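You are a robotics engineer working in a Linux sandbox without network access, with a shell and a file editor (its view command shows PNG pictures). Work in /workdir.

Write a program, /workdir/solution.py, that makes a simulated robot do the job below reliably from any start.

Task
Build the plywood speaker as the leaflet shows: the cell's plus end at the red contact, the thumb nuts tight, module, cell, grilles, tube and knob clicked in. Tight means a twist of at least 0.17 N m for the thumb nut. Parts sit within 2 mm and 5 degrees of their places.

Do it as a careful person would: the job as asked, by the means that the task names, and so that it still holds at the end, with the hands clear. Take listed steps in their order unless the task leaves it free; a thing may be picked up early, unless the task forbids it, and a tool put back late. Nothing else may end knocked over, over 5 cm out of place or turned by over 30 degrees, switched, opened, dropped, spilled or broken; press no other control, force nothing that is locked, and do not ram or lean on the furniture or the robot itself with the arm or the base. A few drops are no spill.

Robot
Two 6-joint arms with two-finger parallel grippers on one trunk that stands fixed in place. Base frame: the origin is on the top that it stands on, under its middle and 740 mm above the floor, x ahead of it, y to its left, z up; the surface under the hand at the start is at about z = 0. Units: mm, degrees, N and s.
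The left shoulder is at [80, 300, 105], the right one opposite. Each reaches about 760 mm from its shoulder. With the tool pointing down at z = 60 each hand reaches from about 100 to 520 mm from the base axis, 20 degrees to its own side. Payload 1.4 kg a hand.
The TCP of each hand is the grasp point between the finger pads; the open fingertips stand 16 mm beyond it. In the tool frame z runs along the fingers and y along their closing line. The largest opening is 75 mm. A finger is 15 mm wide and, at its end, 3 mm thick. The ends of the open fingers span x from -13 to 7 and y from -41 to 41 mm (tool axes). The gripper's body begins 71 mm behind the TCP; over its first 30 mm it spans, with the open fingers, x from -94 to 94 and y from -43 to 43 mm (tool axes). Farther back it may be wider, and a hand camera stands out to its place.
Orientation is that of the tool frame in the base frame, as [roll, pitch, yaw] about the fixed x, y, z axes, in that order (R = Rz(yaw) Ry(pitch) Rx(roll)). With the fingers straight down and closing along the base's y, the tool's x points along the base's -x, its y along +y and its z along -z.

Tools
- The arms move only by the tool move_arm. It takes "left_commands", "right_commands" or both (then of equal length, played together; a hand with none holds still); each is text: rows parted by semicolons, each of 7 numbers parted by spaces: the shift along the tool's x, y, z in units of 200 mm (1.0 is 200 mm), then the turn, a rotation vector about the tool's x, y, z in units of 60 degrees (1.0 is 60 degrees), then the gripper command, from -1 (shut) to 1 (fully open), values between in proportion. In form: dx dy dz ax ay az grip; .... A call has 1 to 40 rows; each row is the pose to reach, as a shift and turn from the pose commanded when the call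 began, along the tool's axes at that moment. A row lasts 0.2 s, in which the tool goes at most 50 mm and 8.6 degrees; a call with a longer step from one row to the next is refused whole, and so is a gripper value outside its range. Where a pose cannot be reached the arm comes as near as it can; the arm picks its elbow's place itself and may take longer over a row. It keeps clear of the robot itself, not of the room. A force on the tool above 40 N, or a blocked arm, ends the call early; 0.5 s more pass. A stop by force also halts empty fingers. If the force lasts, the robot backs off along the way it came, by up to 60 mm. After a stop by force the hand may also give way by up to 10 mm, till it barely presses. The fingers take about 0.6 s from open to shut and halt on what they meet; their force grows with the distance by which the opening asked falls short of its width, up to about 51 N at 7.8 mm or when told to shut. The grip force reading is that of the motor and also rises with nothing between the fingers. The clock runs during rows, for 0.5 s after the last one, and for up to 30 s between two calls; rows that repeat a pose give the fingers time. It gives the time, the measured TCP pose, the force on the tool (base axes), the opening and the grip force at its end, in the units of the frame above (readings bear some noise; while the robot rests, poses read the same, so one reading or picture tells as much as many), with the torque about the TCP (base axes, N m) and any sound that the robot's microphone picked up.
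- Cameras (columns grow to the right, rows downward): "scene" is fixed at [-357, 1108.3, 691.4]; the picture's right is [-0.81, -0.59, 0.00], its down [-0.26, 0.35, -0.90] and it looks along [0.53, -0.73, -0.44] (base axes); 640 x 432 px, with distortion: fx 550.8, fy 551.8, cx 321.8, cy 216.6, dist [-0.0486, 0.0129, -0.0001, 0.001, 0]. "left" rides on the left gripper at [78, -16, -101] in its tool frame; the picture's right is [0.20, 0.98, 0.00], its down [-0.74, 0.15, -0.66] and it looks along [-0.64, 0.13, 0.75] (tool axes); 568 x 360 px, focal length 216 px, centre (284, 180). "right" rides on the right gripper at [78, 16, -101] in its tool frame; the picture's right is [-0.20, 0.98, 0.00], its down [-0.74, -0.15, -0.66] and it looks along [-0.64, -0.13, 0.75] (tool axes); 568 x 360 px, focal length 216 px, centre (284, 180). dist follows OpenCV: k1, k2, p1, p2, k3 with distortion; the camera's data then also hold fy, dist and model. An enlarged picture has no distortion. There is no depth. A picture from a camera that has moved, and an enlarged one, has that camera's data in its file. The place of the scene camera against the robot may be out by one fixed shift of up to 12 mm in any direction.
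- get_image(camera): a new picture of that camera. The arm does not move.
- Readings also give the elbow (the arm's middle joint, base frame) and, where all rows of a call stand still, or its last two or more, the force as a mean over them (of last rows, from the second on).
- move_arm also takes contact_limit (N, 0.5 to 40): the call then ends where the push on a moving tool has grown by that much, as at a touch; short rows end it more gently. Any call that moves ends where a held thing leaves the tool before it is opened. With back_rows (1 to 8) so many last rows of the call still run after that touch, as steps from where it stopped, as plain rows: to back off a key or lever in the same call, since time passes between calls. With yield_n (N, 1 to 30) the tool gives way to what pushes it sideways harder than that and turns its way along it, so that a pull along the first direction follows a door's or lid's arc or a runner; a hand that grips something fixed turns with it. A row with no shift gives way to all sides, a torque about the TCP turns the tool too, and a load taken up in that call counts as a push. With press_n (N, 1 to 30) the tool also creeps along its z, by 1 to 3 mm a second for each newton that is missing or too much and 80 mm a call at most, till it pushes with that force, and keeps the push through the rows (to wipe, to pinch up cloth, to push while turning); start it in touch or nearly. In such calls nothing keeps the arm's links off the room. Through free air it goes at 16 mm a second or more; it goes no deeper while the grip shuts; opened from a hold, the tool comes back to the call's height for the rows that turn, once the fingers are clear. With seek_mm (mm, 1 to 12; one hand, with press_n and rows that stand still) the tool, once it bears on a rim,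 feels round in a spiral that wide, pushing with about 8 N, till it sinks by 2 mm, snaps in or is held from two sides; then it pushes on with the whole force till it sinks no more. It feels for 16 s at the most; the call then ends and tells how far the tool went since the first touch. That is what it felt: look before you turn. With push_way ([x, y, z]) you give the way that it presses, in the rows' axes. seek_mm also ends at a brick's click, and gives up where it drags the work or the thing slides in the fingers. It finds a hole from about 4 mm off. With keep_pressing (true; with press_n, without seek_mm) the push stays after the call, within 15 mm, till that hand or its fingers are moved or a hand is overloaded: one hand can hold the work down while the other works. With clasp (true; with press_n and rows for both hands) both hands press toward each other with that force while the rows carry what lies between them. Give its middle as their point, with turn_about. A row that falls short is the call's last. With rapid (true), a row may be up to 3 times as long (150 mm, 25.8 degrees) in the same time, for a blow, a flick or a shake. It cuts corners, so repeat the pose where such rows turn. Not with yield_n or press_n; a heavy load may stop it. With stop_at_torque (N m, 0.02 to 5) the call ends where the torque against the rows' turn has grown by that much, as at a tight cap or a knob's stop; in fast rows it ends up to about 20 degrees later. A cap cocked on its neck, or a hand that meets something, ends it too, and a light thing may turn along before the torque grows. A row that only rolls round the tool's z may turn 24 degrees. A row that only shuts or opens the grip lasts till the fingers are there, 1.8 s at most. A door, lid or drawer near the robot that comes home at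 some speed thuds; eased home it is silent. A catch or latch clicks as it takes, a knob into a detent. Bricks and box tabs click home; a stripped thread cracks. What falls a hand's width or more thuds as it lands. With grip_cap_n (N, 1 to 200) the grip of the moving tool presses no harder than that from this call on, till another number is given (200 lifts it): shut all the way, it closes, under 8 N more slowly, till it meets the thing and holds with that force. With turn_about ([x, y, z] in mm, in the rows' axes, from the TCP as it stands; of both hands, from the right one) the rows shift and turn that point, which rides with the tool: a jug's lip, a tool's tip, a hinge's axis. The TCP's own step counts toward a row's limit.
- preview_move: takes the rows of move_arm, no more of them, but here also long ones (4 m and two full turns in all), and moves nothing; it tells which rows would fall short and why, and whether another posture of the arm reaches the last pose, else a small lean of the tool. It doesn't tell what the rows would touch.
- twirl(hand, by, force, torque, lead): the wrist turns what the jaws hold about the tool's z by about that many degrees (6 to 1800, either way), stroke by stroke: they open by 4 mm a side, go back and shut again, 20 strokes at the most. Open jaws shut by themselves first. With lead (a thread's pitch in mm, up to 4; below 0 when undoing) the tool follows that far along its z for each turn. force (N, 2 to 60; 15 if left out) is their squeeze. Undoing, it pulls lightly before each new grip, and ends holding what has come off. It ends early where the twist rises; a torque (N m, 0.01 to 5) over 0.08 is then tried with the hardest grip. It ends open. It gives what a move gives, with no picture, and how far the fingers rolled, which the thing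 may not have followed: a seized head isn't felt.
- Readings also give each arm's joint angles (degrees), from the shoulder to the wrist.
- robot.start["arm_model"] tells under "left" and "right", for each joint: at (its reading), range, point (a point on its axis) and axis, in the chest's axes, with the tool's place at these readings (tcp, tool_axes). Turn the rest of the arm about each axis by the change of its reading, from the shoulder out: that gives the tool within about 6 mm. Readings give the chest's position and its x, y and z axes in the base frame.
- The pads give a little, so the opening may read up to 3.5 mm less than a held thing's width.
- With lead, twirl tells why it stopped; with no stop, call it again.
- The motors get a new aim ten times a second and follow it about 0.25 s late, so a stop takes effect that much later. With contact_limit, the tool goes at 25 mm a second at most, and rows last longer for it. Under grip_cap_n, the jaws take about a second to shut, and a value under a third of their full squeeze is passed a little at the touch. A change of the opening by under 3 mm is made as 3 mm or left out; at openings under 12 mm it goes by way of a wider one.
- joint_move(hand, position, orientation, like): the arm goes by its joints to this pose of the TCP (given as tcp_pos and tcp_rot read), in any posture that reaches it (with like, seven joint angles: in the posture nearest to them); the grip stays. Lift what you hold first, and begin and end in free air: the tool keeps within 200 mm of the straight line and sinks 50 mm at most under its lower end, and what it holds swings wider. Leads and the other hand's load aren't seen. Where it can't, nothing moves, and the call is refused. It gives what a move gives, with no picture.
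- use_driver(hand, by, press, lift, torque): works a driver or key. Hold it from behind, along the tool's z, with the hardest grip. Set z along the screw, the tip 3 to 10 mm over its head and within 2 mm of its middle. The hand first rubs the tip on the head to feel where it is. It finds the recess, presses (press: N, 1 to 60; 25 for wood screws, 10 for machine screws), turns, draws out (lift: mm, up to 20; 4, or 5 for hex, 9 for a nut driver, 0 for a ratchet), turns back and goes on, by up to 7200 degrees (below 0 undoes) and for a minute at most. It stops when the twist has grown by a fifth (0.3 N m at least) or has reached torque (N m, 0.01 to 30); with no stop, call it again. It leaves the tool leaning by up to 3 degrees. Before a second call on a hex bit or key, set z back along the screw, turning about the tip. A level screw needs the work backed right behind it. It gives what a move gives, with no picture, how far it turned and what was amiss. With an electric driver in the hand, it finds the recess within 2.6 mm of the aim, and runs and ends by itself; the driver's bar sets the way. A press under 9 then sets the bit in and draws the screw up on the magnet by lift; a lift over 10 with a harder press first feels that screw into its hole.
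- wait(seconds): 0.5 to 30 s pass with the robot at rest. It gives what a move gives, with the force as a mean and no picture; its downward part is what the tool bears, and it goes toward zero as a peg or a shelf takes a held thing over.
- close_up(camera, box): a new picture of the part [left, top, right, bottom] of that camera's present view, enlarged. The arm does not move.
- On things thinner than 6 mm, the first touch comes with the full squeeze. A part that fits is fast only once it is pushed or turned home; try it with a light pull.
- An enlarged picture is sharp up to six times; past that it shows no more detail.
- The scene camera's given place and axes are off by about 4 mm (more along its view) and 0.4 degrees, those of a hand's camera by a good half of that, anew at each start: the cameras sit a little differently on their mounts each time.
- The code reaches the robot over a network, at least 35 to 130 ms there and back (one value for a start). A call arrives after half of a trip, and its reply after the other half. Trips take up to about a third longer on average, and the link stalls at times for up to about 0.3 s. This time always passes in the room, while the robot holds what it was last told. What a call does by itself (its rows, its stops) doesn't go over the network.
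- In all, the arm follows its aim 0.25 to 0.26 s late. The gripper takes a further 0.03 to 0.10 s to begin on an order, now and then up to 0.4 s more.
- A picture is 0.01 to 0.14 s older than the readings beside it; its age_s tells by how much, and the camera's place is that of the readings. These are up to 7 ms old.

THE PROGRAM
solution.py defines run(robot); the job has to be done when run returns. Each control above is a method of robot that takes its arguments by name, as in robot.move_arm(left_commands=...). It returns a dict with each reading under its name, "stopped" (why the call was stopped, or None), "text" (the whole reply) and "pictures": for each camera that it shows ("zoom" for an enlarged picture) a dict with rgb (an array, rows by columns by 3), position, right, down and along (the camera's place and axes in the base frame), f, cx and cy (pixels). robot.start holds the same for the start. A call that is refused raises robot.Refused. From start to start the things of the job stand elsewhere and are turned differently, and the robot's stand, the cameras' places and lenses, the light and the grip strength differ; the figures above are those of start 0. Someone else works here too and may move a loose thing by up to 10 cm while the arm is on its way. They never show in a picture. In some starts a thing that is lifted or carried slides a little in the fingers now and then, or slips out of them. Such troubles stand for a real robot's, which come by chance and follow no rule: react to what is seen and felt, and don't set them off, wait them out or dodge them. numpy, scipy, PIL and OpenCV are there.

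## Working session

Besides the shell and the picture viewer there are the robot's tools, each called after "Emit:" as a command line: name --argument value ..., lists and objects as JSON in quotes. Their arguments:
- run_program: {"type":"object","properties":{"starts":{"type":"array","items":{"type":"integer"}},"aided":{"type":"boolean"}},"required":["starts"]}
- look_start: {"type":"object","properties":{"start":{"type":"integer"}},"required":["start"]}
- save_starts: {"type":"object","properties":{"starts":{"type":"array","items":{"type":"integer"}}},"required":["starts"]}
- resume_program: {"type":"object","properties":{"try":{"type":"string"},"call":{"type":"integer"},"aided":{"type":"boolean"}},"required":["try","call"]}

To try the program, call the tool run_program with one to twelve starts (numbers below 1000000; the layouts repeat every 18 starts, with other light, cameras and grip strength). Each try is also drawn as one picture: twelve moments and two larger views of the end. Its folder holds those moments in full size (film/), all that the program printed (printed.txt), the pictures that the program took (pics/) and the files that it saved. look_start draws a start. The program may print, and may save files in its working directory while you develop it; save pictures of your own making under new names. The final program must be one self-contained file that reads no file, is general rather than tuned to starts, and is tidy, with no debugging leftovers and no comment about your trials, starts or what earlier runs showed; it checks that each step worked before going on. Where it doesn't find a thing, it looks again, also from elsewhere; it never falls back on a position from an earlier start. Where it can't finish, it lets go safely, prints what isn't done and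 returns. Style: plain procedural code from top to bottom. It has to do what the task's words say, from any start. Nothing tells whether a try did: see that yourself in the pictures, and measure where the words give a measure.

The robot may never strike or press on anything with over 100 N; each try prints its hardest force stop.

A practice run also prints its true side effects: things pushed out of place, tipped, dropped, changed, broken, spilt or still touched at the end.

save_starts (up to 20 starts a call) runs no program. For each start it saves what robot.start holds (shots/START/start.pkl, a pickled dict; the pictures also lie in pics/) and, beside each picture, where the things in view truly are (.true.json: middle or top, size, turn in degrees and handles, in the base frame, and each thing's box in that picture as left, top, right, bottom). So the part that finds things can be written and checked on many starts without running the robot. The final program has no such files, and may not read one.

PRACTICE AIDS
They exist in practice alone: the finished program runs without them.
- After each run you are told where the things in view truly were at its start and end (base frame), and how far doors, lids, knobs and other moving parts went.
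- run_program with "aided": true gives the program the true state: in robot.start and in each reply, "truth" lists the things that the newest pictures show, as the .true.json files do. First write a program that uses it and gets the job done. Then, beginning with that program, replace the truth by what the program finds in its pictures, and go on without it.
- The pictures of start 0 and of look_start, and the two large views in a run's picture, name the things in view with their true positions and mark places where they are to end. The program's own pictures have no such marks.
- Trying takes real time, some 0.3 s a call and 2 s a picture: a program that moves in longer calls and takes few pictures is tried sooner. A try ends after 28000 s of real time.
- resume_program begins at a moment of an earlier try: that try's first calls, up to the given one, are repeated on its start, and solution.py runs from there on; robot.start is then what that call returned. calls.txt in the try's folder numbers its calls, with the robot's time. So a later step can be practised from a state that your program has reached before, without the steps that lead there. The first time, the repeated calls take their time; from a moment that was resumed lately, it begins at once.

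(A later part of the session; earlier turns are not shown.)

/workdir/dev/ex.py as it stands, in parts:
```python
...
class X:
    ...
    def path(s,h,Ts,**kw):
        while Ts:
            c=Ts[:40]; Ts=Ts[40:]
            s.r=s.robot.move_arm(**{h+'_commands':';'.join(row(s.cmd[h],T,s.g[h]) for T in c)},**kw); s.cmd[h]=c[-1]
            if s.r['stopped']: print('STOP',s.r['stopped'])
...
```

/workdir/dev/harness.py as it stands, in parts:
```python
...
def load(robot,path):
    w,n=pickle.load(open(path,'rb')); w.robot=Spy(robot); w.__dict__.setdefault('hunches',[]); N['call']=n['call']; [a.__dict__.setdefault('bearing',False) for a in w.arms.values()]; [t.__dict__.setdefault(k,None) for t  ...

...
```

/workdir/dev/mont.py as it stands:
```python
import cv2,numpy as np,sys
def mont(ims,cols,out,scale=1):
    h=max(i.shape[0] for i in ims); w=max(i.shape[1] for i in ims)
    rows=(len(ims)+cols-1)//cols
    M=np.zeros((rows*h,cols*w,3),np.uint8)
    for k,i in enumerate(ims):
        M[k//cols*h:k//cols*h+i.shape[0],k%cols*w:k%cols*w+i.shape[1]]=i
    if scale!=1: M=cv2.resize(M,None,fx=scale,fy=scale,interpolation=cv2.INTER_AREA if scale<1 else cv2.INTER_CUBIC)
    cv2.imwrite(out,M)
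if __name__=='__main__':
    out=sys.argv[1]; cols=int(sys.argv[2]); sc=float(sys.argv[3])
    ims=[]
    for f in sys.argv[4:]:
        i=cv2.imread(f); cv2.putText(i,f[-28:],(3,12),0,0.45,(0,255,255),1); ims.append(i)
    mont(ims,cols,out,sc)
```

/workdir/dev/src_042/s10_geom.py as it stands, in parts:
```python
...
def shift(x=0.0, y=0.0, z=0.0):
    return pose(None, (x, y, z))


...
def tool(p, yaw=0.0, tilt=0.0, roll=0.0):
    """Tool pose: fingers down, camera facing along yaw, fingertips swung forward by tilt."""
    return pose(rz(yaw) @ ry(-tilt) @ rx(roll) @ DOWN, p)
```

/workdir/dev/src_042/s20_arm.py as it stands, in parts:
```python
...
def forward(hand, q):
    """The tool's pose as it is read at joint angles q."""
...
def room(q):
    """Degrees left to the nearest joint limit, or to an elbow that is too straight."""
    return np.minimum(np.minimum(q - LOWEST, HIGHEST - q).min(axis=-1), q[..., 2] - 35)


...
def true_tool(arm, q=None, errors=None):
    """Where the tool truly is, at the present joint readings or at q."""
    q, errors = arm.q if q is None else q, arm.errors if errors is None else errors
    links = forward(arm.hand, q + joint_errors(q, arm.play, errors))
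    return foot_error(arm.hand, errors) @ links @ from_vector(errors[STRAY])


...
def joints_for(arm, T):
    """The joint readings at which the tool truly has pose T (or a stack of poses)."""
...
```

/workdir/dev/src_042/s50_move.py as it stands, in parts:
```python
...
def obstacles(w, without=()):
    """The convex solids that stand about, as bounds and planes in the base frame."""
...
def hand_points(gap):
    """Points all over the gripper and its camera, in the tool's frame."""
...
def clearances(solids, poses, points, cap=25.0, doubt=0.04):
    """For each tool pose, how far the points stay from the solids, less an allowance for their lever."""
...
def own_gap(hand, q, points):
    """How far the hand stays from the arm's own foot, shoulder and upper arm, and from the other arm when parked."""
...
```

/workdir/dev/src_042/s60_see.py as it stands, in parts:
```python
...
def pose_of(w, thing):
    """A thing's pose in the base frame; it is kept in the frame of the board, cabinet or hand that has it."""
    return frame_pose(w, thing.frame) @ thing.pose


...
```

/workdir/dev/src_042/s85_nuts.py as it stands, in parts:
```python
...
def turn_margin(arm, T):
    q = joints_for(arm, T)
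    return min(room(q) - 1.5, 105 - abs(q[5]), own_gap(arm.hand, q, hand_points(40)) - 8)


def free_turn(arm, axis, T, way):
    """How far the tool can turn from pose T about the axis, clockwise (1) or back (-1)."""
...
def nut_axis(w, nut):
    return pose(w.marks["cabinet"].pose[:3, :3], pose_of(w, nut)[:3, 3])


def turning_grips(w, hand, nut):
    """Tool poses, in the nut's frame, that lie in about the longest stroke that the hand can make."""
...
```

Emit:
run_program --starts '[54,55,58,59,67,69,70,71]'

```text
start 54: the program ran to its end; ended at 1400 s after 906 calls; force stops 0; side effects: none; picture: runs/042_start54/film.png
truly, at the start (base frame, mm): speaker cabinet middle [260.0, 123.0, 49.0], turned -90.0 degrees; speaker front panel middle [410.0, 123.0, 24.0], turned -90.0 degrees; partition middle [340.0, 323.0, 34.0], turned -90.0 degrees; loudspeaker driver middle [448.0, 323.0, 28.0], turned -90.0 degrees; partition middle [340.0, 383.0, 34.0], turned -90.0 degrees; loudspeaker driver middle [466.0, 523.0, 21.0], turned 174.0 degrees; amplifier module middle [230.0, 328.0, 39.0], turned -90.0 degrees; thumb nut middle [241.0, -44.0, 19.0], turned -23.0 degrees; thumb nut middle [305.0, -82.0, 19.0], turned -63.0 degrees; thumb nut middle [242.0, -172.0, 19.0], turned -127.0 degrees; grille middle [464.0, -64.0, 16.0], turned -161.0 degrees; grille middle [492.0, -192.0, 16.0], turned 109.0 degrees; bass tube middle [350.0, -82.0, 26.0], turned -90.0 degrees; round knob middle [360.0, -160.0, 19.0], turned 16.0 degrees; folded grey t-shirt middle [364.0, -441.0, 29.0], turned -89.0 degrees; folded grey t-shirt middle [381.0, -436.0, 9.0], turned -91.0 degrees
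truly, at the end (base frame, mm): speaker cabinet middle [242.0, 127.0, 49.0], turned -90.0 degrees; speaker front panel middle [242.0, 127.0, 73.0], turned -90.0 degrees; partition middle [241.0, 83.0, 48.0], turned -90.0 degrees; loudspeaker driver middle [449.0, 324.0, 28.0], turned -90.0 degrees; partition middle [242.0, 171.0, 48.0], turned -90.0 degrees; loudspeaker driver middle [466.0, 523.0, 21.0], turned 174.0 degrees; amplifier module middle [218.0, 127.0, 69.0], turned -91.0 degrees; thumb nut middle [202.0, 250.0, 83.0], turned -13.0 degrees; thumb nut middle [282.0, 250.0, 83.0], turned 10.0 degrees; thumb nut middle [201.0, 4.0, 83.0], turned 116.0 degrees; thumb nut middle [281.0, 4.0, 88.0], turned -4.0 degrees; grille middle [465.0, -63.0, 16.0], turned -161.0 degrees; grille middle [493.0, -191.0, 16.0], turned 109.0 degrees; bass tube middle [351.0, -81.0, 26.0], turned -90.0 degrees; round knob middle [361.0, -159.0, 19.0], turned 16.0 degrees; folded grey t-shirt middle [364.0, -441.0, 29.0], turned -89.0 degrees
[87] trouble: stopped in row 6 (left hand): the held thing left the tool; the commanded pose is
[112] trouble: stopped in row 5 (left hand): the held thing left the tool; the commanded pose is
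[307] trouble: stopped in row 5 (left hand): the held thing left the tool; the commanded pose is
[840] trouble: no hand reaches the nut
[847] trouble: no hand reaches the nut
[854] trouble: no hand reaches the nut
[861] trouble: no hand reaches the nut
[868] trouble: no hand reaches the nut
[875] trouble: no hand reaches the nut
[882] trouble: no hand reaches the nut
[889] trouble: no hand reaches the nut
[896] trouble: no hand reaches the nut
[903] trouble: no hand reaches the nut
[903] Stopped: too many troubles. Not done: nut, driver, driver, grille, grille, knob, tube

start 55: the program ran to its end; ended at 1945 s after 1311 calls; force stops 0; side effects: none; picture: runs/042_start55/film.png
truly, at the start (base frame, mm): speaker cabinet middle [210.0, -27.0, 49.0], turned -90.0 degrees; speaker front panel middle [360.0, -27.0, 24.0], turned -90.0 degrees; partition middle [290.0, 173.0, 34.0], turned -90.0 degrees; loudspeaker driver middle [398.0, 173.0, 28.0], turned -90.0 degrees; partition middle [290.0, 233.0, 34.0], turned -90.0 degrees; loudspeaker driver middle [438.0, 286.0, 28.0], turned -133.0 degrees; amplifier module middle [180.0, 178.0, 39.0], turned -90.0 degrees; rechargeable cell middle [143.0, 279.0, 20.0], turned 110.0 degrees; thumb nut middle [178.0, -190.0, 19.0], turned 67.0 degrees; thumb nut middle [230.0, -227.0, 19.0], turned -90.0 degrees; thumb nut middle [146.0, -265.0, 19.0], turned 126.0 degrees; thumb nut middle [212.0, -279.0, 19.0], turned -180.0 degrees; grille middle [390.0, -232.0, 16.0], turned -90.0 degrees; grille middle [416.0, -345.0, 16.0], turned 65.0 degrees; bass tube middle [300.0, -232.0, 26.0], turned -90.0 degrees; round knob middle [300.0, -302.0, 19.0], turned -90.0 degrees
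truly, at the end (base frame, mm): speaker cabinet middle [190.0, 11.0, 49.0], turned -89.0 degrees; speaker front panel middle [190.0, 11.0, 73.0], turned -89.0 degrees; partition middle [191.0, -33.0, 48.0], turned 91.0 degrees; loudspeaker driver middle [191.0, -72.0, 65.0], turned 101.0 degrees; loudspeaker driver middle [189.0, 95.0, 65.0], turned 169.0 degrees; rechargeable cell middle [212.0, 11.0, 36.0], turned -89.0 degrees; thumb nut middle [147.0, 133.0, 83.0], turned 11.0 degrees; thumb nut middle [227.0, 135.0, 83.0], turned -85.0 degrees; thumb nut middle [153.0, -113.0, 83.0], turned 48.0 degrees; thumb nut middle [233.0, -111.0, 83.0], turned -180.0 degrees; grille middle [192.0, -73.0, 81.0], turned 12.0 degrees; grille middle [188.0, 95.0, 81.0], turned -104.0 degrees; bass tube middle [212.0, 12.0, 69.0], turned -158.0 degrees; round knob middle [166.0, 10.0, 86.0], turned -18.0 degrees; teal t-shirt middle [244.0, 487.0, 36.0], its own corners (two of the hem, then the upper outer ends) [[189.0, 442.0, 1.0], [226.0, 558.0, 1.0], [167.0, 487.0, 4.0], [268.0, 407.0, 1.0]], the middle of its top edge [203.0, 407.0, 22.0], 14% lying open; folded grey t-shirt middle [314.0, -591.0, 29.0], turned -89.0 degrees
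[108] trouble: the arm cannot get there
[397] trouble: the speaker is not where it was
[530] trouble: the nut is not where it was

start 58: the program ran to its end; ended at 1612 s after 1075 calls; force stops 0; side effects: none; picture: runs/042_start58/film.png
truly, at the start (base frame, mm): speaker cabinet middle [209.0, -40.0, 49.0], turned -122.0 degrees; speaker front panel middle [410.0, -27.0, 24.0], turned -90.0 degrees; partition middle [340.0, 173.0, 34.0], turned -90.0 degrees; loudspeaker driver middle [448.0, 173.0, 28.0], turned -90.0 degrees; partition middle [340.0, 233.0, 34.0], turned -90.0 degrees; loudspeaker driver middle [401.0, 278.0, 28.0], turned 103.0 degrees; amplifier module middle [230.0, 178.0, 39.0], turned -90.0 degrees; rechargeable cell middle [230.0, 268.0, 22.0], turned -90.0 degrees; thumb nut middle [202.0, -239.0, 19.0], turned -26.0 degrees; thumb nut middle [280.0, -227.0, 19.0], turned -90.0 degrees; thumb nut middle [216.0, -304.0, 19.0], turned -45.0 degrees; thumb nut middle [263.0, -337.0, 19.0], turned 96.0 degrees; grille middle [440.0, -232.0, 16.0], turned -90.0 degrees; grille middle [440.0, -322.0, 16.0], turned -90.0 degrees; bass tube middle [350.0, -232.0, 26.0], turned -90.0 degrees; round knob middle [350.0, -302.0, 19.0], turned -90.0 degrees
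truly, at the end (base frame, mm): speaker cabinet middle [242.0, 3.0, 49.0], turned -89.0 degrees; speaker front panel middle [242.0, 4.0, 73.0], turned -89.0 degrees; partition middle [243.0, -41.0, 48.0], turned -89.0 degrees; loudspeaker driver middle [244.0, -80.0, 65.0], turned 22.0 degrees; loudspeaker driver middle [240.0, 87.0, 65.0], turned 35.0 degrees; rechargeable cell middle [264.0, 4.0, 36.0], turned -89.0 degrees; thumb nut middle [278.0, 127.0, 83.0], turned 59.0 degrees; thumb nut middle [198.0, 125.0, 83.0], turned -105.0 degrees; thumb nut middle [205.0, -121.0, 83.0], turned -14.0 degrees; thumb nut middle [285.0, -119.0, 83.0], turned 85.0 degrees; grille middle [244.0, -80.0, 81.0], turned 2.0 degrees; grille middle [240.0, 88.0, 81.0], turned 92.0 degrees; bass tube middle [264.0, 4.0, 69.0], turned -159.0 degrees; round knob middle [218.0, 2.0, 86.0], turned 82.0 degrees; teal t-shirt middle [294.0, 487.0, 36.0], its own corners (two of the hem, then the upper outer ends) [[239.0, 442.0, 1.0], [276.0, 558.0, 1.0], [217.0, 487.0, 4.0], [318.0, 407.0, 1.0]], the middle of its top edge [253.0, 407.0, 22.0], 14% lying open; folded grey t-shirt middle [364.0, -591.0, 29.0], turned -89.0 degrees

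start 59: the program ran to its end; ended at 1821 s after 1272 calls; force stops 0; side effects: none; picture: runs/042_start59/film.png
truly, at the start (base frame, mm): speaker cabinet middle [206.0, 70.0, 44.0], turned 47.0 degrees; speaker front panel middle [410.0, 73.0, 24.0], turned -90.0 degrees; partition middle [340.0, 273.0, 34.0], turned -90.0 degrees; loudspeaker driver middle [448.0, 273.0, 28.0], turned -90.0 degrees; partition middle [340.0, 333.0, 34.0], turned -90.0 degrees; loudspeaker driver middle [474.0, 420.0, 28.0], turned 172.0 degrees; amplifier module middle [230.0, 278.0, 39.0], turned -90.0 degrees; rechargeable cell middle [230.0, 368.0, 22.0], turned -90.0 degrees; thumb nut middle [196.0, -105.0, 19.0], turned 159.0 degrees; thumb nut middle [264.0, -104.0, 19.0], turned -6.0 degrees; thumb nut middle [242.0, -165.0, 19.0], turned 92.0 degrees; thumb nut middle [273.0, -216.0, 19.0], turned 127.0 degrees; grille middle [440.0, -132.0, 16.0], turned -90.0 degrees; grille middle [469.0, -239.0, 16.0], turned 14.0 degrees; bass tube middle [350.0, -132.0, 26.0], turned -90.0 degrees; round knob middle [360.0, -216.0, 19.0], turned 43.0 degrees
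truly, at the end (base frame, mm): speaker cabinet middle [240.0, 60.0, 49.0], turned -89.0 degrees; speaker front panel middle [240.0, 60.0, 73.0], turned -89.0 degrees; loudspeaker driver middle [241.0, -24.0, 65.0], turned 179.0 degrees; loudspeaker driver middle [239.0, 144.0, 65.0], turned -159.0 degrees; amplifier module middle [216.0, 60.0, 69.0], turned -89.0 degrees; rechargeable cell middle [262.0, 60.0, 36.0], turned -89.0 degrees; thumb nut middle [198.0, 182.0, 83.0], turned 165.0 degrees; thumb nut middle [278.0, 184.0, 83.0], turned 49.0 degrees; thumb nut middle [202.0, -64.0, 83.0], turned 91.0 degrees; thumb nut middle [282.0, -62.0, 83.0], turned 67.0 degrees; grille middle [241.0, -24.0, 81.0], turned -41.0 degrees; grille middle [239.0, 144.0, 81.0], turned 93.0 degrees; bass tube middle [262.0, 60.0, 69.0], turned -172.0 degrees; round knob middle [216.0, 60.0, 86.0], turned -8.0 degrees; folded grey t-shirt middle [364.0, -491.0, 29.0], turned -89.0 degrees; folded grey t-shirt middle [381.0, -486.0, 9.0], turned -91.0 degrees
[451] trouble: the nut is not where it was

start 67: the program ran to its end; ended at 2056 s after 1364 calls; force stops 0; side effects: none; picture: runs/042_start67/film.png
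truly, at the start (base frame, mm): speaker cabinet middle [210.0, 23.0, 49.0], turned -90.0 degrees; speaker front panel middle [360.0, 23.0, 24.0], turned -90.0 degrees; partition middle [290.0, 223.0, 34.0], turned -90.0 degrees; loudspeaker driver middle [398.0, 223.0, 28.0], turned -90.0 degrees; partition middle [290.0, 283.0, 34.0], turned -90.0 degrees; loudspeaker driver middle [427.0, 399.0, 17.0], turned -160.0 degrees; amplifier module middle [180.0, 228.0, 39.0], turned -90.0 degrees; rechargeable cell middle [180.0, 318.0, 22.0], turned -90.0 degrees; thumb nut middle [170.0, -143.0, 19.0], turned -120.0 degrees; thumb nut middle [230.0, -177.0, 19.0], turned -90.0 degrees; thumb nut middle [207.0, -239.0, 19.0], turned -86.0 degrees; thumb nut middle [261.0, -271.0, 19.0], turned -33.0 degrees; grille middle [383.0, -195.0, 16.0], turned 90.0 degrees; grille middle [375.0, -304.0, 16.0], turned -162.0 degrees; bass tube middle [300.0, -182.0, 26.0], turned -90.0 degrees; round knob middle [300.0, -252.0, 19.0], turned -90.0 degrees
truly, at the end (base frame, mm): speaker cabinet middle [190.0, 30.0, 49.0], turned -91.0 degrees; speaker front panel middle [190.0, 31.0, 73.0], turned -91.0 degrees; partition middle [190.0, -14.0, 48.0], turned -91.0 degrees; loudspeaker driver middle [189.0, -53.0, 65.0], turned 100.0 degrees; loudspeaker driver middle [191.0, 115.0, 65.0], turned 109.0 degrees; amplifier module middle [166.0, 30.0, 69.0], turned -91.0 degrees; rechargeable cell middle [212.0, 30.0, 36.0], turned -91.0 degrees; thumb nut middle [151.0, 153.0, 83.0], turned -17.0 degrees; thumb nut middle [231.0, 153.0, 83.0], turned 141.0 degrees; thumb nut middle [148.0, -93.0, 83.0], turned -49.0 degrees; thumb nut middle [228.0, -93.0, 83.0], turned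 -91.0 degrees; grille middle [189.0, -53.0, 81.0], turned 160.0 degrees; grille middle [191.0, 115.0, 81.0], turned 18.0 degrees; bass tube middle [212.0, 30.0, 69.0], turned -151.0 degrees; round knob middle [166.0, 30.0, 86.0], turned -141.0 degrees; teal t-shirt middle [244.0, 537.0, 36.0], its own corners (two of the hem, then the upper outer ends) [[189.0, 492.0, 1.0], [226.0, 608.0, 1.0], [167.0, 537.0, 4.0], [268.0, 457.0, 1.0]], the middle of its top edge [203.0, 457.0, 22.0], 14% lying open
[267] trouble: a knob is not to be found
[934] trouble: the nut is not where it was

start 69: the program ran to its end; ended at 1813 s after 1170 calls; force stops 0; side effects: none; picture: runs/042_start69/film.png
truly, at the start (base frame, mm): speaker cabinet middle [210.0, 23.0, 49.0], turned -90.0 degrees; speaker front panel middle [360.0, 23.0, 24.0], turned -90.0 degrees; partition middle [290.0, 223.0, 34.0], turned -90.0 degrees; loudspeaker driver middle [398.0, 223.0, 28.0], turned -90.0 degrees; partition middle [290.0, 283.0, 34.0], turned -90.0 degrees; loudspeaker driver middle [440.0, 299.0, 28.0], turned 91.0 degrees; amplifier module middle [180.0, 228.0, 39.0], turned -90.0 degrees; rechargeable cell middle [148.0, 311.0, 20.0], turned 82.0 degrees; thumb nut middle [186.0, -143.0, 19.0], turned -139.0 degrees; thumb nut middle [256.0, -183.0, 19.0], turned 108.0 degrees; thumb nut middle [175.0, -232.0, 19.0], turned -90.0 degrees; thumb nut middle [213.0, -277.0, 19.0], turned 60.0 degrees; grille middle [411.0, -190.0, 16.0], turned -122.0 degrees; grille middle [459.0, -299.0, 13.0], turned -130.0 degrees; bass tube middle [300.0, -182.0, 26.0], turned -90.0 degrees; round knob middle [309.0, -274.0, 19.0], turned -6.0 degrees
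truly, at the end (base frame, mm): speaker cabinet middle [191.0, 31.0, 49.0], turned -89.0 degrees; speaker front panel middle [191.0, 31.0, 73.0], turned -89.0 degrees; partition middle [191.0, -13.0, 48.0], turned -89.0 degrees; loudspeaker driver middle [192.0, -52.0, 65.0], turned 101.0 degrees; loudspeaker driver middle [190.0, 114.0, 65.0], turned -47.0 degrees; rechargeable cell middle [213.0, 31.0, 36.0], turned -90.0 degrees; thumb nut middle [149.0, 153.0, 83.0], turned -88.0 degrees; thumb nut middle [229.0, 154.0, 83.0], turned 40.0 degrees; thumb nut middle [152.0, -93.0, 83.0], turned -99.0 degrees; thumb nut middle [232.0, -92.0, 83.0], turned 63.0 degrees; grille middle [192.0, -53.0, 81.0], turned -51.0 degrees; grille middle [190.0, 115.0, 81.0], turned 97.0 degrees; bass tube middle [213.0, 31.0, 69.0], turned -158.0 degrees; round knob middle [167.0, 30.0, 86.0], turned -45.0 degrees; teal t-shirt middle [244.0, 537.0, 36.0], its own corners (two of the hem, then the upper outer ends) [[189.0, 492.0, 1.0], [226.0, 608.0, 1.0], [167.0, 537.0, 4.0], [268.0, 457.0, 1.0]], the middle of its top edge [203.0, 457.0, 22.0], 14% lying open; folded grey t-shirt middle [314.0, -541.0, 29.0], turned -89.0 degrees
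[617] trouble: stopped in row 8 (right hand): the held thing left the tool; the commanded pose i
[1045] trouble: stopped in row 8 (right hand): the held thing left the tool; the commanded pose i

start 70: the program ran to its end; ended at 1701 s after 1139 calls; force stops 0; side effects: none; picture: runs/042_start70/film.png
truly, at the start (base frame, mm): speaker cabinet middle [203.0, -45.0, 44.0], turned 131.0 degrees; speaker front panel middle [410.0, -27.0, 24.0], turned -90.0 degrees; partition middle [340.0, 173.0, 34.0], turned -90.0 degrees; loudspeaker driver middle [448.0, 173.0, 28.0], turned -90.0 degrees; partition middle [340.0, 233.0, 34.0], turned -90.0 degrees; loudspeaker driver middle [494.0, 316.0, 28.0], turned -171.0 degrees; amplifier module middle [230.0, 178.0, 39.0], turned -90.0 degrees; rechargeable cell middle [230.0, 268.0, 22.0], turned -90.0 degrees; thumb nut middle [225.0, -227.0, 19.0], turned -90.0 degrees; thumb nut middle [280.0, -227.0, 19.0], turned -90.0 degrees; thumb nut middle [198.0, -264.0, 19.0], turned -75.0 degrees; thumb nut middle [311.0, -337.0, 19.0], turned -133.0 degrees; grille middle [480.0, -218.0, 16.0], turned 96.0 degrees; grille middle [440.0, -322.0, 16.0], turned -90.0 degrees; bass tube middle [350.0, -232.0, 26.0], turned -90.0 degrees; round knob middle [345.0, -285.0, 19.0], turned -10.0 degrees
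truly, at the end (base frame, mm): speaker cabinet middle [244.0, 11.0, 49.0], turned -90.0 degrees; speaker front panel middle [245.0, 10.0, 73.0], turned -90.0 degrees; partition middle [244.0, -33.0, 48.0], turned 90.0 degrees; loudspeaker driver middle [244.0, -73.0, 65.0], turned 180.0 degrees; loudspeaker driver middle [245.0, 94.0, 65.0], turned -141.0 degrees; thumb nut middle [204.0, 134.0, 83.0], turned -26.0 degrees; thumb nut middle [284.0, 134.0, 83.0], turned -8.0 degrees; thumb nut middle [204.0, -112.0, 83.0], turned -43.0 degrees; thumb nut middle [284.0, -112.0, 83.0], turned -155.0 degrees; grille middle [245.0, -74.0, 81.0], turned 106.0 degrees; grille middle [244.0, 94.0, 81.0], turned 90.0 degrees; bass tube middle [267.0, 10.0, 69.0], turned 59.0 degrees; round knob middle [220.0, 11.0, 86.0], turned 160.0 degrees; teal t-shirt middle [294.0, 487.0, 36.0], its own corners (two of the hem, then the upper outer ends) [[239.0, 442.0, 1.0], [276.0, 558.0, 1.0], [217.0, 487.0, 4.0], [318.0, 407.0, 1.0]], the middle of its top edge [253.0, 407.0, 22.0], 14% lying open; folded grey t-shirt middle [364.0, -591.0, 29.0], turned -89.0 degrees; folded grey t-shirt middle [381.0, -586.0, 9.0], turned -91.0 degrees

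start 71: the program ran to its end; ended at 1942 s after 1372 calls; force stops 0; side effects: none; picture: runs/042_start71/film.png
truly, at the start (base frame, mm): speaker cabinet middle [157.0, -11.0, 49.0], turned -101.0 degrees; speaker front panel middle [360.0, 23.0, 24.0], turned -90.0 degrees; partition middle [290.0, 223.0, 34.0], turned -90.0 degrees; loudspeaker driver middle [398.0, 223.0, 28.0], turned -90.0 degrees; partition middle [290.0, 283.0, 34.0], turned -90.0 degrees; loudspeaker driver middle [398.0, 308.0, 28.0], turned -90.0 degrees; amplifier module middle [180.0, 228.0, 39.0], turned -90.0 degrees; rechargeable cell middle [180.0, 318.0, 22.0], turned -90.0 degrees; thumb nut middle [150.0, -193.0, 19.0], turned 127.0 degrees; thumb nut middle [230.0, -177.0, 19.0], turned -90.0 degrees; thumb nut middle [174.0, -248.0, 19.0], turned -123.0 degrees; thumb nut middle [230.0, -232.0, 19.0], turned -90.0 degrees; grille middle [390.0, -182.0, 16.0], turned -90.0 degrees; grille middle [428.0, -304.0, 16.0], turned 74.0 degrees; bass tube middle [300.0, -182.0, 26.0], turned -90.0 degrees; round knob middle [300.0, -252.0, 19.0], turned -90.0 degrees
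truly, at the end (base frame, mm): speaker cabinet middle [199.0, 9.0, 49.0], turned -88.0 degrees; speaker front panel middle [199.0, 9.0, 73.0], turned -88.0 degrees; partition middle [200.0, -35.0, 48.0], turned 92.0 degrees; loudspeaker driver middle [202.0, -74.0, 65.0], turned -47.0 degrees; loudspeaker driver middle [197.0, 93.0, 65.0], turned -157.0 degrees; rechargeable cell middle [221.0, 9.0, 36.0], turned -89.0 degrees; thumb nut middle [243.0, -113.0, 83.0], turned 130.0 degrees; thumb nut middle [155.0, 130.0, 83.0], turned -71.0 degrees; thumb nut middle [163.0, -115.0, 83.0], turned -107.0 degrees; thumb nut middle [235.0, 133.0, 83.0], turned -94.0 degrees; grille middle [202.0, -75.0, 81.0], turned -6.0 degrees; grille middle [196.0, 93.0, 81.0], turned -104.0 degrees; bass tube middle [221.0, 10.0, 69.0], turned -167.0 degrees; round knob middle [175.0, 8.0, 86.0], turned -27.0 degrees; teal t-shirt middle [244.0, 537.0, 36.0], its own corners (two of the hem, then the upper outer ends) [[189.0, 492.0, 1.0], [226.0, 608.0, 1.0], [167.0, 537.0, 4.0], [268.0, 457.0, 1.0]], the middle of its top edge [203.0, 457.0, 22.0], 14% lying open; folded grey t-shirt middle [314.0, -541.0, 29.0], turned -89.0 degrees
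[167] trouble: a nut is not to be found
[792] trouble: the nut is not where it was
```

```bash
cd /workdir
for s in 54 55 58 59 67 69 70 71; do echo "== $s $(grep END runs/042_start$s/log.txt)"; grep -E "tighten" runs/042_start$s/log.txt | cut -c1-170; done
```

```text
== 54 [906] END t=1400 wall 3687 cpu 305
[494] tighten 0.36 0.14/0.26 0.19/0.28 0.26/0.37 0.34/0.40 0.37/0.46 cab (246.8 131.3 70.6) -87.9
[641] tighten 0.34 0.08/0.19 0.19/0.26 0.20/0.30 0.29/0.31 0.26/0.33 0.34/0.35 0.34/0.40 cab (249.0 133.2 70.7) -88.0
[764] tighten 0.07 0.01/0.07 0.03/0.08 0.07/0.08 0.07/0.07 -0.00/0.04 0.03/0.03 cab (248.9 133.9 70.7) -88.6
[799] tighten 0.34 0.16/0.19 0.20/0.23 0.24/0.30 0.28/0.31 0.28/0.36 0.17/0.23 0.26/0.41 0.33/0.33 0.35/0.40 cab (249.6 133.4 70.7) -88.7
== 55 [1311] END t=1944 wall 5075 cpu 362
[525] tighten 0.42 0.16/0.23 0.26/0.32 0.38/0.38 0.47/0.51 cab (181.7 12.8 70.6) -89.5
[786] tighten 0.36 0.20/0.20 0.20/0.26 0.19/0.29 0.30/0.30 0.34/0.36 0.39/0.42 cab (183.2 12.7 70.4) -89.3
[930] tighten 0.35 0.08/0.24 0.16/0.24 0.20/0.29 0.26/0.27 0.28/0.39 0.34/0.34 0.37/0.37 cab (185.1 12.3 70.4) -89.0
[1073] tighten 0.36 0.18/0.25 0.23/0.26 0.18/0.21 0.26/0.26 0.30/0.31 0.33/0.39 0.40/0.43 cab (184.7 12.7 70.6) -88.1
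== 58 [1075] END t=1612 wall 4635 cpu 306
[426] tighten 0.33 0.04/0.20 0.18/0.21 0.22/0.23 0.20/0.26 0.27/0.27 0.26/0.30 0.28/0.28 0.31/0.31 0.36/0.36 cab (238.3 3.5 70.8) -88.8
[566] tighten 0.35 0.13/0.18 0.16/0.16 0.26/0.26 0.21/0.21 0.26/0.26 0.30/0.30 0.34/0.34 0.37/0.37 cab (240.0 4.4 70.9) -89.1
[703] tighten 0.36 0.14/0.26 0.17/0.27 0.27/0.27 0.29/0.34 0.32/0.32 0.39/0.42 cab (241.4 4.7 71.0) -88.6
[850] tighten 0.36 0.16/0.28 0.28/0.32 0.35/0.40 0.37/0.38 cab (242.5 4.2 71.0) -88.1
== 59 [1272] END t=1821 wall 4979 cpu 374
[442] tighten 0.36 0.29/0.31 0.35/0.38 0.37/0.37 cab (228.9 60.8 70.3) -90.6
[636] tighten 0.34 0.11/0.22 0.25/0.30 0.26/0.33 0.27/0.35 0.32/0.35 0.33/0.35 0.34/0.41 cab (230.4 59.3 70.3) -90.6
[779] tighten 0.38 0.23/0.33 0.24/0.36 0.33/0.33 0.37/0.41 0.38/0.43 cab (230.6 60.5 70.3) -91.2
[911] tighten 0.03 0.01/0.07 -0.05/0.09 0.03/0.06 -0.02/0.06 0.02/0.02 0.01/0.05 cab (231.0 59.8 70.4) -91.3
[936] tighten 0.01 -0.09/0.09 -0.02/0.05 -0.00/0.03 -0.02/0.02 0.01/0.03 -0.03/0.06 cab (231.4 59.7 70.4) -91.3
[962] tighten 0.03 -0.07/0.04 -0.03/0.07 0.03/0.05 0.03/0.09 0.02/0.07 -0.02/0.02 cab (231.4 59.5 70.4) -91.1
[989] tighten 0.36 0.19/0.22 0.18/0.31 0.27/0.29 0.33/0.33 0.33/0.36 0.40/0.43 cab (231.6 59.9 70.4) -91.0
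== 67 [1364] END t=2056 wall 5058 cpu 533
[633] tighten 0.37 0.11/0.22 0.14/0.26 0.27/0.28 0.37/0.38 0.37/0.44 cab (184.7 29.2 70.3) -89.8
[786] tighten 0.36 0.21/0.21 0.23/0.28 0.14/0.17 0.25/0.29 0.27/0.33 0.30/0.32 0.30/0.37 0.34/0.38 0.37/0.39 cab (186.0 29.2 70.3) -89.9
[925] tighten 0.37 0.13/0.24 0.24/0.24 0.24/0.28 0.26/0.36 0.36/0.36 0.37/0.38 cab (185.9 30.3 70.4) -90.2
[1080] tighten 0.36 0.13/0.18 0.25/0.26 0.29/0.29 0.32/0.32 0.40/0.40 cab (184.7 29.4 70.5) -90.1
== 69 [1170] END t=1813 wall 4909 cpu 335
[448] tighten 0.33 0.12/0.16 0.16/0.18 0.21/0.21 0.20/0.20 0.20/0.27 0.21/0.27 0.23/0.28 0.29/0.29 0.32/0.32 0.34/0.35 cab (188.8 30.4 70.4) -89.5
[595] tighten 0.35 0.15/0.20 0.16/0.24 0.24/0.27 0.25/0.29 0.30/0.30 0.32/0.36 0.38/0.45 cab (190.5 30.7 70.4) -89.0
[759] tighten 0.36 0.13/0.22 0.16/0.24 0.19/0.28 0.29/0.29 0.28/0.40 0.32/0.37 0.40/0.40 cab (191.5 31.5 70.4) -89.1
[908] tighten 0.38 0.15/0.28 0.28/0.30 0.38/0.38 0.38/0.38 cab (191.5 30.7 70.5) -89.2
== 70 [1139] END t=1700 wall 4707 cpu 284
[446] tighten 0.39 0.28/0.28 0.34/0.34 0.23/0.29 0.21/0.21 0.38/0.40 0.40/0.45 cab (233.7 13.0 71.2) -89.1
[584] tighten 0.33 0.12/0.15 0.13/0.13 0.22/0.22 0.21/0.22 0.24/0.24 0.28/0.30 0.32/0.32 0.33/0.33 0.33/0.33 cab (235.7 13.4 71.2) -90.3
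[728] tighten 0.37 0.15/0.15 0.27/0.27 0.26/0.26 0.27/0.27 0.30/0.30 0.35/0.35 0.39/0.40 cab (236.8 14.5 71.1) -89.8
[880] tighten 0.36 0.09/0.16 0.17/0.19 0.23/0.23 0.25/0.28 0.31/0.31 0.34/0.34 0.39/0.39 cab (237.0 12.9 71.2) -89.7
== 71 [1372] END t=1942 wall 5167 cpu 372
[557] tighten 0.41 0.25/0.29 0.31/0.34 0.38/0.48 0.44/0.46 cab (193.9 10.5 70.3) -88.6
[783] tighten 0.33 0.19/0.23 0.23/0.31 0.15/0.15 0.20/0.29 0.31/0.33 0.30/0.30 0.32/0.37 0.34/0.34 cab (196.6 11.7 70.4) -88.5
[944] tighten 0.37 0.24/0.27 0.23/0.27 0.27/0.29 0.37/0.42 0.36/0.36 cab (201.4 11.5 70.4) -86.8
[1114] tighten 0.39 0.17/0.21 0.21/0.24 0.26/0.29 0.28/0.31 0.39/0.39 0.39/0.39 cab (200.6 11.4 70.6) -86.6
```

```bash
cd /workdir && awk '/^\[8[0-9][0-9]\]/' runs/042_start54/log.txt | grep -Ev 'fit#| held ' | cut -c1-130 | sed -n 1,60p | tail -32; grep -E "SAVED" runs/042_start54/log.txt
```

```text
[847] push (18.0) (248.0 253.6 92.5) F (-0.2 -0.4 16.5) clicks 2
[847] PRINT trouble: no hand reaches the nut
[850] travel left (246.2 253.5 116.7) q (15 -7 114 75 88 1) miss (0.0 0.2 -0.1 0.2 0.0 0.1)
[852] settle True tol 1.5 (-1.0 0.1 -0.1) (0.0 -0.1 0.0)
[853] dip 5 (246.1 253.6 93.0) (-1.8 0.3 3.4)
[854] push (18.0) (246.6 253.4 92.3) F (0.0 0.4 15.6) clicks 2
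[854] PRINT trouble: no hand reaches the nut
[857] travel left (247.9 253.1 116.2) q (15 -7 113 75 88 1) miss (0.0 0.5 -0.2 -0.0 0.0 -0.1)
[859] settle True tol 1.5 (0.2 -0.2 0.7) (0.0 0.0 0.1)
[860] dip 5 (247.0 253.4 92.9) (-1.2 0.6 4.3)
[861] push (18.0) (247.7 253.2 92.3) F (-0.6 0.5 16.2) clicks 2
[861] PRINT trouble: no hand reaches the nut
[864] travel left (246.9 253.1 116.4) q (15 -7 113 75 88 1) miss (0.1 0.4 -0.2 0.1 0.0 0.0)
[866] settle True tol 1.5 (0.1 0.1 -0.4) (0.0 -0.1 -0.0)
[867] dip 5 (247.2 253.6 93.0) (-1.6 -0.1 4.5)
[868] push (18.0) (247.7 253.3 92.4) F (-0.3 -0.1 16.4) clicks 2
[868] PRINT trouble: no hand reaches the nut
[871] travel left (246.7 253.4 116.4) q (15 -7 114 75 88 1) miss (0.1 0.0 0.1 -0.1 0.0 -0.0)
[873] settle True tol 1.5 (-0.7 -0.5 0.2) (0.1 0.0 -0.0)
[874] dip 5 (246.1 253.4 93.1) (-1.2 2.4 3.6)
[875] push (18.0) (246.8 253.2 92.5) F (0.8 0.0 15.3) clicks 2
[875] PRINT trouble: no hand reaches the nut
[878] travel left (247.2 253.1 116.8) q (15 -7 114 75 88 1) miss (0.1 0.1 -0.1 -0.0 0.0 0.0)
[880] settle True tol 1.5 (0.2 -0.3 0.3) (0.0 -0.2 -0.1)
[881] dip 5 (247.6 253.3 93.0) (-1.4 -0.5 5.0)
[882] push (18.0) (247.9 253.2 92.5) F (-0.1 -0.5 16.7) clicks 2
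[882] PRINT trouble: no hand reaches the nut
[885] travel left (247.6 253.5 116.6) q (15 -7 113 75 88 1) miss (-0.0 0.4 -0.2 0.1 0.0 -0.0)
[887] settle True tol 1.5 (0.5 -0.5 0.3) (-0.0 -0.3 -0.0)
[888] dip 5 (247.5 253.2 93.0) (-1.2 0.7 4.7)
[889] push (18.0) (248.0 252.8 92.2) F (-0.9 1.0 15.0) clicks 2
[889] PRINT trouble: no hand reaches the nut
[54] SAVED survey call 54 t 46.9
[74] SAVED 00 call 74 t 104.3
[164] SAVED 01 call 164 t 225.9
[203] SAVED 02 call 203 t 273.7
[251] SAVED 03 call 251 t 334.1
[298] SAVED 04 call 298 t 391.2
[356] SAVED 05 call 356 t 464.8
[499] SAVED 06 call 499 t 706.0
[646] SAVED 07 call 646 t 973.4
[804] SAVED 08 call 804 t 1245.7
[906] SAVED end call 906 t 1400.1
```

```bash
cd /workdir/dev && export OMP_NUM_THREADS=1 && sed -n '/^def own_gap/,/^def raised/p' ../src/s50_move.py | head -60; cat > /tmp/t.py <<'E'
import sys; sys.path.insert(0,'/workdir/dev')
from lib import *
w,n=pickle.load(open('/workdir/runs/042_start54/state_end.pkl','rb'))
nut=[t for t in w.things if t.kind=='nut' and not t.done][0]; print([(t.kind,np.round(pose_of(w,t)[:3,3])) for t in w.things if t.kind=='nut'])
arm=w.arms['right']; P=pose_of(w,nut)@turning_grips(w,'right',nut)
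q=joints_for(arm,P); above=joints_for(arm,shift(z=15)@P); sol=obstacles(w,[nut])
for k in range(len(P)): print(np.round(q[k]),round(room(q[k]),1),round(room(above[k]),1),clearances(sol,P[k][None],hand_points(38),8),own_gap('right',q[k],hand_points(38)))
print(LIMITS if 'LIMITS' in dir() else '')
E
python /tmp/t.py
```

```text
def own_gap(hand, q, points):
    """How far the hand stays from the arm's own foot, shoulder and upper arm, and from the other arm when parked."""
    T = shift(*-shoulder(hand)[:2]) @ forward(hand, q)
    body, camera = apply(T, points[points[:, 0] < 40]), apply(T, [92, -16 * SIDE[hand], -110])
    swing = rz(-SIDE[hand] * q[0])
    upper, to_camera = swing @ ry(q[1])[:, 2], camera - swing @ [20, 0, 105]
    across = np.vstack([body, camera]) * [1, -SIDE[hand], 1]
    return min((np.abs(body) - [37, 95, 73]).max(1).min(),
               np.maximum(np.hypot(body[:, 0], body[:, 1]) - 60, body[:, 2] - 130).min(),
               max(math.hypot(*camera[:2]) - 69, camera[2] - 144),
               norm(to_camera - upper * np.clip(to_camera @ upper, 0, UPPER_ARM)) - 49,
               np.maximum(555 - across[:, 1], across[:, 0] - 320).min())


def carried_points(arm):
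    points = hand_points(arm.gap)
    if arm.held is None:
        return points
    shape = SHAPES[arm.held.kind]
    return np.vstack([points, apply(arm.held.pose, np.vstack([shape["points"][::3]] + shape["corners"]))])


# ---------------------------------------------------------------- moving

def send(w, hand, aims, **options):
    """Play joint aims as rows of move_arm. Returns the reason of a stop, or None."""
    arm, steps, stride = w.arms[hand], [], 3 if options.get("rapid") else 1
    for before, aim in zip([arm.aim] + aims, aims):
        move = to_vector(inv(forward(hand, before)) @ forward(hand, aim))
        n = int(max(norm(move[:3]) / 46, norm(move[3:]) / 8.2) / stride) + 1
        steps += [np.clip(before + (aim - before) * (k + 1) / n, LOWEST + 0.3, HIGHEST - 0.3) for k in range(n)]
    while steps:
        rows, start, turn = [], inv(forward(hand, arm.aim)), np.zeros(3)
        while steps and len(rows) < 40 and norm(turn) < 240:
            arm.aim = steps.pop(0)
            move = to_vector(start @ forward(hand, arm.aim))
            turn = move[3:] * (1 - 360 / norm(move[3:])) if norm(move[3:] - turn) > 180 else move[3:]
            rows.append(np.r_[move[:3] / 200, turn / 60, arm.grip])
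        text = "; ".join(" ".join(f"{value:.6f}" for value in row) for row in rows)
        reading = take_reading(w, call(w, "move_arm", **{hand + "_commands": text}, **options))
        if reading["stopped"] or "out of reach" in reading["text"]:
            arm.aim, arm.sure = arm.q, False
            return reading["stopped"] or "the arm cannot get there"
    return None


def at_rest(arm, q):
    """The aim at which the joints have no urge to leave q."""
    return q + (arm.drag[0] - arm.drag[1]) / 2


def resync(w, hand):
    """After a stop the commanded pose is not known: command it anew, in free air."""
    arm = w.arms[hand]
    arm.aim = np.clip(at_rest(arm, arm.q), LOWEST + 0.3, HIGHEST - 0.3)
    T = forward(hand, arm.aim)
    angles = Rotation.from_matrix(T[:3, :3]).as_euler("xyz", degrees=True)
    take_reading(w, call(w, "joint_move", hand=hand, position=T[:3, 3].tolist(), orientation=angles.tolist(),
                         like=np.insert(arm.q, 2, 0).tolist()))
    arm.sure = True
[('nut', array([286., 257.,  90.])), ('nut', array([291.,  11.,  96.])), ('nut', array([212.,   9.,  91.])), ('nut', array([206., 255.,  91.]))]
[ 56.  32.  69.  85.  90. -61.] 2.9 -0.8 [8.] 153.60853863234166
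[ 57.  27.  78.  82.  90. -91.] 5.8 2.3 [8.] 153.9953115321478
[44. 30. 73. 84. 90. 77.] 4.4 0.8 [8.] 154.21978111091119
```

```bash
cd /workdir/dev && export OMP_NUM_THREADS=1 && cat > /tmp/t.py <<'E'
import sys; sys.path.insert(0,'/workdir/dev')
from lib import *
w,n=pickle.load(open('/workdir/runs/042_start54/state_end.pkl','rb'))
print(LOWEST,HIGHEST)
nut=[t for t in w.things if t.kind=='nut' and not t.done][0]; arm=w.arms['right']; ax=nut_axis(w,nut)
for dx,dy in((0,0),(-8,0),(0,-10),(0,-20),(0,-40),(0,-120)):
    A=shift(dx,dy)@ax; out=[]
    for yaw in range(0,360,30):
        T=tool(A[:3,3]+[0,0,5],yaw); q=joints_for(arm,T)
        out.append('%d:%s'%(yaw,'-' if turn_margin(arm,T)<=0 else '%d/%.0f'%(free_turn(arm,A,T,1)+free_turn(arm,A,T,-1),room(joints_for(arm,shift(z=15)@T)))))
    print(dx,dy,' '.join(out))
print('true',[np.round(true_tool(arm)[:3,3]-forward('right',arm.q)[:3,3])], np.round(arm.errors[:6],1))
E
python /tmp/t.py; grep -E "PLAN|FOUND|PRINT" ../runs/042_start54/log.txt | head -14 | cut -c1-120; sed -n '/^def raised/,/^def /p' ../src/s50_move.py | head -20
```

```text
[-148  -88    2  -88    2 -118] [173 118 175  88 178 118]
0 0 0:- 30:- 60:- 90:- 120:50/-1 150:50/2 180:- 210:- 240:- 270:- 300:- 330:50/1
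-8 0 0:60/-1 30:- 60:- 90:- 120:65/-0 150:65/3 180:- 210:- 240:- 270:- 300:- 330:60/2
0 -10 0:65/-1 30:- 60:- 90:70/-2 120:70/0 150:65/3 180:- 210:- 240:- 270:- 300:- 330:65/2
0 -20 0:95/0 30:95/-2 60:- 90:95/-1 120:95/2 150:90/4 180:- 210:- 240:- 270:- 300:95/5 330:95/3
0 -40 0:220/2 30:220/0 60:220/0 90:220/1 120:220/4 150:220/6 180:- 210:- 240:- 270:- 300:220/6 330:220/4
0 -120 0:220/7 30:220/6 60:220/6 90:220/7 120:220/8 150:220/9 180:- 210:- 240:- 270:- 300:220/8 330:220/8
true [array([20., -4., -1.])] [ 1.6 -0.1 -0.6 -5.7 -0.8 -0.7]
[54] PLAN cabinet (268 130 71) left cost 0.7 lean 0 stop None t=47
[74] PLAN cell (229 423 21) left cost 6.2 lean 5 stop None t=104
[87] PRINT trouble: stopped in row 6 (left hand): the held thing left the tool; the commanded pose is now the measured o
[100] FOUND cell (225.6 427.4 24.4) tilt 101 merit 0.77
[100] PLAN cell (226 427 24) left cost 4.3 lean 12 stop None t=135
[112] PRINT trouble: stopped in row 5 (left hand): the held thing left the tool; the commanded pose is now the measured 
[123] FOUND cell (231.8 434.6 21.2) tilt 91 merit 0.77
[123] PLAN cell (232 435 21) left cost 8.6 lean 1 stop None t=169
[164] PLAN module (232 333 21) left cost 1.2 lean 0 stop None t=226
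[203] PLAN partition (342 332 57) left cost 1.9 lean 0 stop None t=274
[251] PLAN partition (340 392 57) left cost 1.7 lean 0 stop None t=334
[298] PLAN panel (418 135 26) left cost 2.9 lean 1 stop None t=391
[307] PRINT trouble: stopped in row 5 (left hand): the held thing left the tool; the commanded pose is now the measured 
[323] FOUND panel (418.4 134.8 25.6) -87.9
def raised(arm, q, height):
    """Joint angles with the tool so much higher: straight up while that can be, then by the shoulder.

    Close to the arm's own foot the way slants outward."""
    lifts, T, points = np.linspace(0, height, 12), forward(arm.hand, q), hand_points(arm.gap)
    outward = T[:2, 3] - shoulder(arm.hand)[:2]
    for slant in (0, 0.25, 0.5) if height > 17 and norm(outward) < 170 else (0,):
        ways = inverse(arm.hand, np.array([shift(*(outward / norm(outward) * slant * z), z) for z in lifts]) @ T)
        if own_gap(arm.hand, ways[-1], points) > 10:
            break
    k = int(np.cumprod(room(ways[1:]) > min(2, room(q))).sum())
    reach = norm(forward(arm.hand, ways[k])[:2, 3] - shoulder(arm.hand)[:2]) - 20
    return ways[k] - [0, math.degrees((height - lifts[k]) / max(reach, 150)), 0, 0, 0, 0]


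def rise(w, hand, height, pace=25.0):
```

```bash
cd /workdir/runs && for s in 55 59 67 71; do echo "== $s"; grep -E "PRINT|FOUND|PLAN (nut|knob)|^\[5[0-9]\] (nut|knob)" 042_start$s/log.txt | cut -c1-100; done; grep -B7 -A3 "cannot get there" 042_start55/log.txt | grep -Ev 'fit#' | cut -c1-200
```

```text
== 55
[54] nut (209.4 -277.3 26.0) yaw -0.0 tilt 0.0 merit 0.5
[54] nut (227.3 -225.2 26.0) yaw -0.0 tilt 0.0 merit 0.3
[54] nut (174.9 -188.3 26.0) yaw -0.0 tilt 0.0 merit 0.3
[54] knob (298.4 -300.6 27.5) yaw 0.0 tilt 0.0 merit 0.7
[81] FOUND nut (505.6 -13.7 10.8) tilt 90 merit 0.51
[108] PRINT trouble: the arm cannot get there
[356] PLAN nut (175 -188 26) right cost 5.2 lean 0 stop None t=476
[397] PRINT trouble: the speaker is not where it was
[405] FOUND cabinet (182.0 12.0 70.4) -90.4
[530] PRINT trouble: the nut is not where it was
[612] FOUND nut (143.1 -263.1 26.1) tilt 0 merit 0.74
[612] PLAN nut (227 -225 26) right cost 6.1 lean 15 stop None t=836
[791] PLAN nut (143 -263 26) right cost 11.8 lean 30 stop None t=1120
[935] PLAN nut (209 -277 26) right cost 0.5 lean 0 stop None t=1381
[1232] PLAN knob (298 -301 28) right cost 1.7 lean 0 stop None t=1835
== 59
[54] nut (252.2 -104.7 26.1) yaw -0.0 tilt 0.0 merit 1.7
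[54] nut (228.6 -164.8 26.1) yaw 0.0 tilt 0.0 merit 1.1
[54] nut (184.6 -103.5 26.1) yaw 0.0 tilt 0.0 merit 1.0
[54] nut (258.1 -216.8 26.1) yaw -0.0 tilt 0.0 merit 0.8
[54] knob (344.9 -219.4 27.6) yaw -0.0 tilt 0.0 merit 1.2
[61] FOUND partition (338.1 270.4 56.8) tilt 0 merit 0.91
[70] FOUND driver (477.0 413.6 45.1) tilt 0 merit 0.75
[300] PLAN nut (184 -104 26) left cost 3.4 lean 0 stop None t=375
[447] PLAN nut (252 -106 26) left cost 10.3 lean 0 stop None t=608
[451] PRINT trouble: the nut is not where it was
[496] FOUND nut (228.4 -128.6 26.2) tilt 0 merit 0.73
[496] PLAN nut (228 -129 26) left cost 2.8 lean 0 stop None t=680
[641] PLAN nut (227 -166 26) right cost 0.2 lean 0 stop None t=928
[784] PLAN nut (257 -218 26) right cost 0.1 lean 0 stop None t=1168
[1173] PLAN knob (344 -222 28) right cost 1.4 lean 0 stop None t=1703
== 67
[54] nut (260.0 -272.1 26.0) yaw 0.0 tilt 0.0 merit 1.2
[54] nut (227.5 -177.8 26.0) yaw 0.0 tilt 0.0 merit 0.7
[54] nut (168.5 -144.0 26.0) yaw 0.0 tilt 0.0 merit 0.5
[54] nut (204.7 -240.1 26.0) yaw -0.0 tilt 0.0 merit 0.5
[61] FOUND partition (285.9 222.7 56.7) tilt 0 merit 0.87
[267] PRINT trouble: a knob is not to be found
[502] PLAN nut (168 -144 26) left cost 3.3 lean 0 stop None t=684
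[638] PLAN nut (227 -177 26) right cost 8.9 lean 15 stop None t=912
[791] PLAN nut (204 -240 26) right cost 0.5 lean 0 stop None t=1165
[930] PLAN nut (260 -272 26) right cost 0.4 lean 0 stop None t=1401
[934] PRINT trouble: the nut is not where it was
[947] FOUND nut (269.4 -207.0 26.1) tilt 0 merit 0.82
[947] PLAN nut (269 -207 26) right cost 2.7 lean 0 stop None t=1418
[1286] FOUND knob (298.2 -254.7 27.5) tilt 0 merit 0.87
[1286] PLAN knob (298 -255 27) right cost 2.1 lean 0 stop None t=1936
== 71
[54] nut (235.7 -173.9 26.0) yaw 0.0 tilt 0.0 merit 0.9
[54] nut (236.7 -229.8 26.0) yaw -0.0 tilt 0.0 merit 0.5
[54] nut (181.7 -239.9 26.0) yaw 0.0 tilt 0.0 merit 0.4
[54] knob (307.0 -247.3 27.5) yaw -0.0 tilt 0.0 merit 0.9
[167] PRINT trouble: a nut is not to be found
[395] PLAN nut (236 -173 26) right cost 5.3 lean 15 stop None t=478
[562] PLAN nut (237 -229 26) right cost 7.3 lean 15 stop None t=736
[788] PLAN nut (182 -239 26) right cost 1.4 lean 0 stop None t=1082
[792] PRINT trouble: the nut is not where it was
[805] FOUND nut (265.9 -261.9 26.0) tilt 0 merit 0.75
[805] PLAN nut (266 -262 26) right cost 1.0 lean 0 stop None t=1096
[972] FOUND nut (156.9 -190.2 26.0) tilt 0 merit 0.80
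[972] PLAN nut (157 -190 26) right cost 4.2 lean 0 stop None t=1369
[1289] PLAN knob (308 -246 27) right cost 2.6 lean 0 stop None t=1833
[105] settle True tol 1.5 (0.7 0.5 1.2) (0.1 -0.5 0.1)
[108]    ! move_arm None ["left hand out of reach, approached as far as the arm can: row 2 (row 2: the arm would meet the robot's body; short by 11.0 mm and 1.0 degrees)"] 
[108] PRINT trouble: the arm cannot get there
[111] PLAN cell (137 282 21) left cost 32.9 lean 26 stop (254 291 21) t=153
[112] travel left (147.5 264.3 62.4) q (24 -6 132 79 81 -47) miss (-0.0 0.5 0.1 0.1 0.2 0.3)
```

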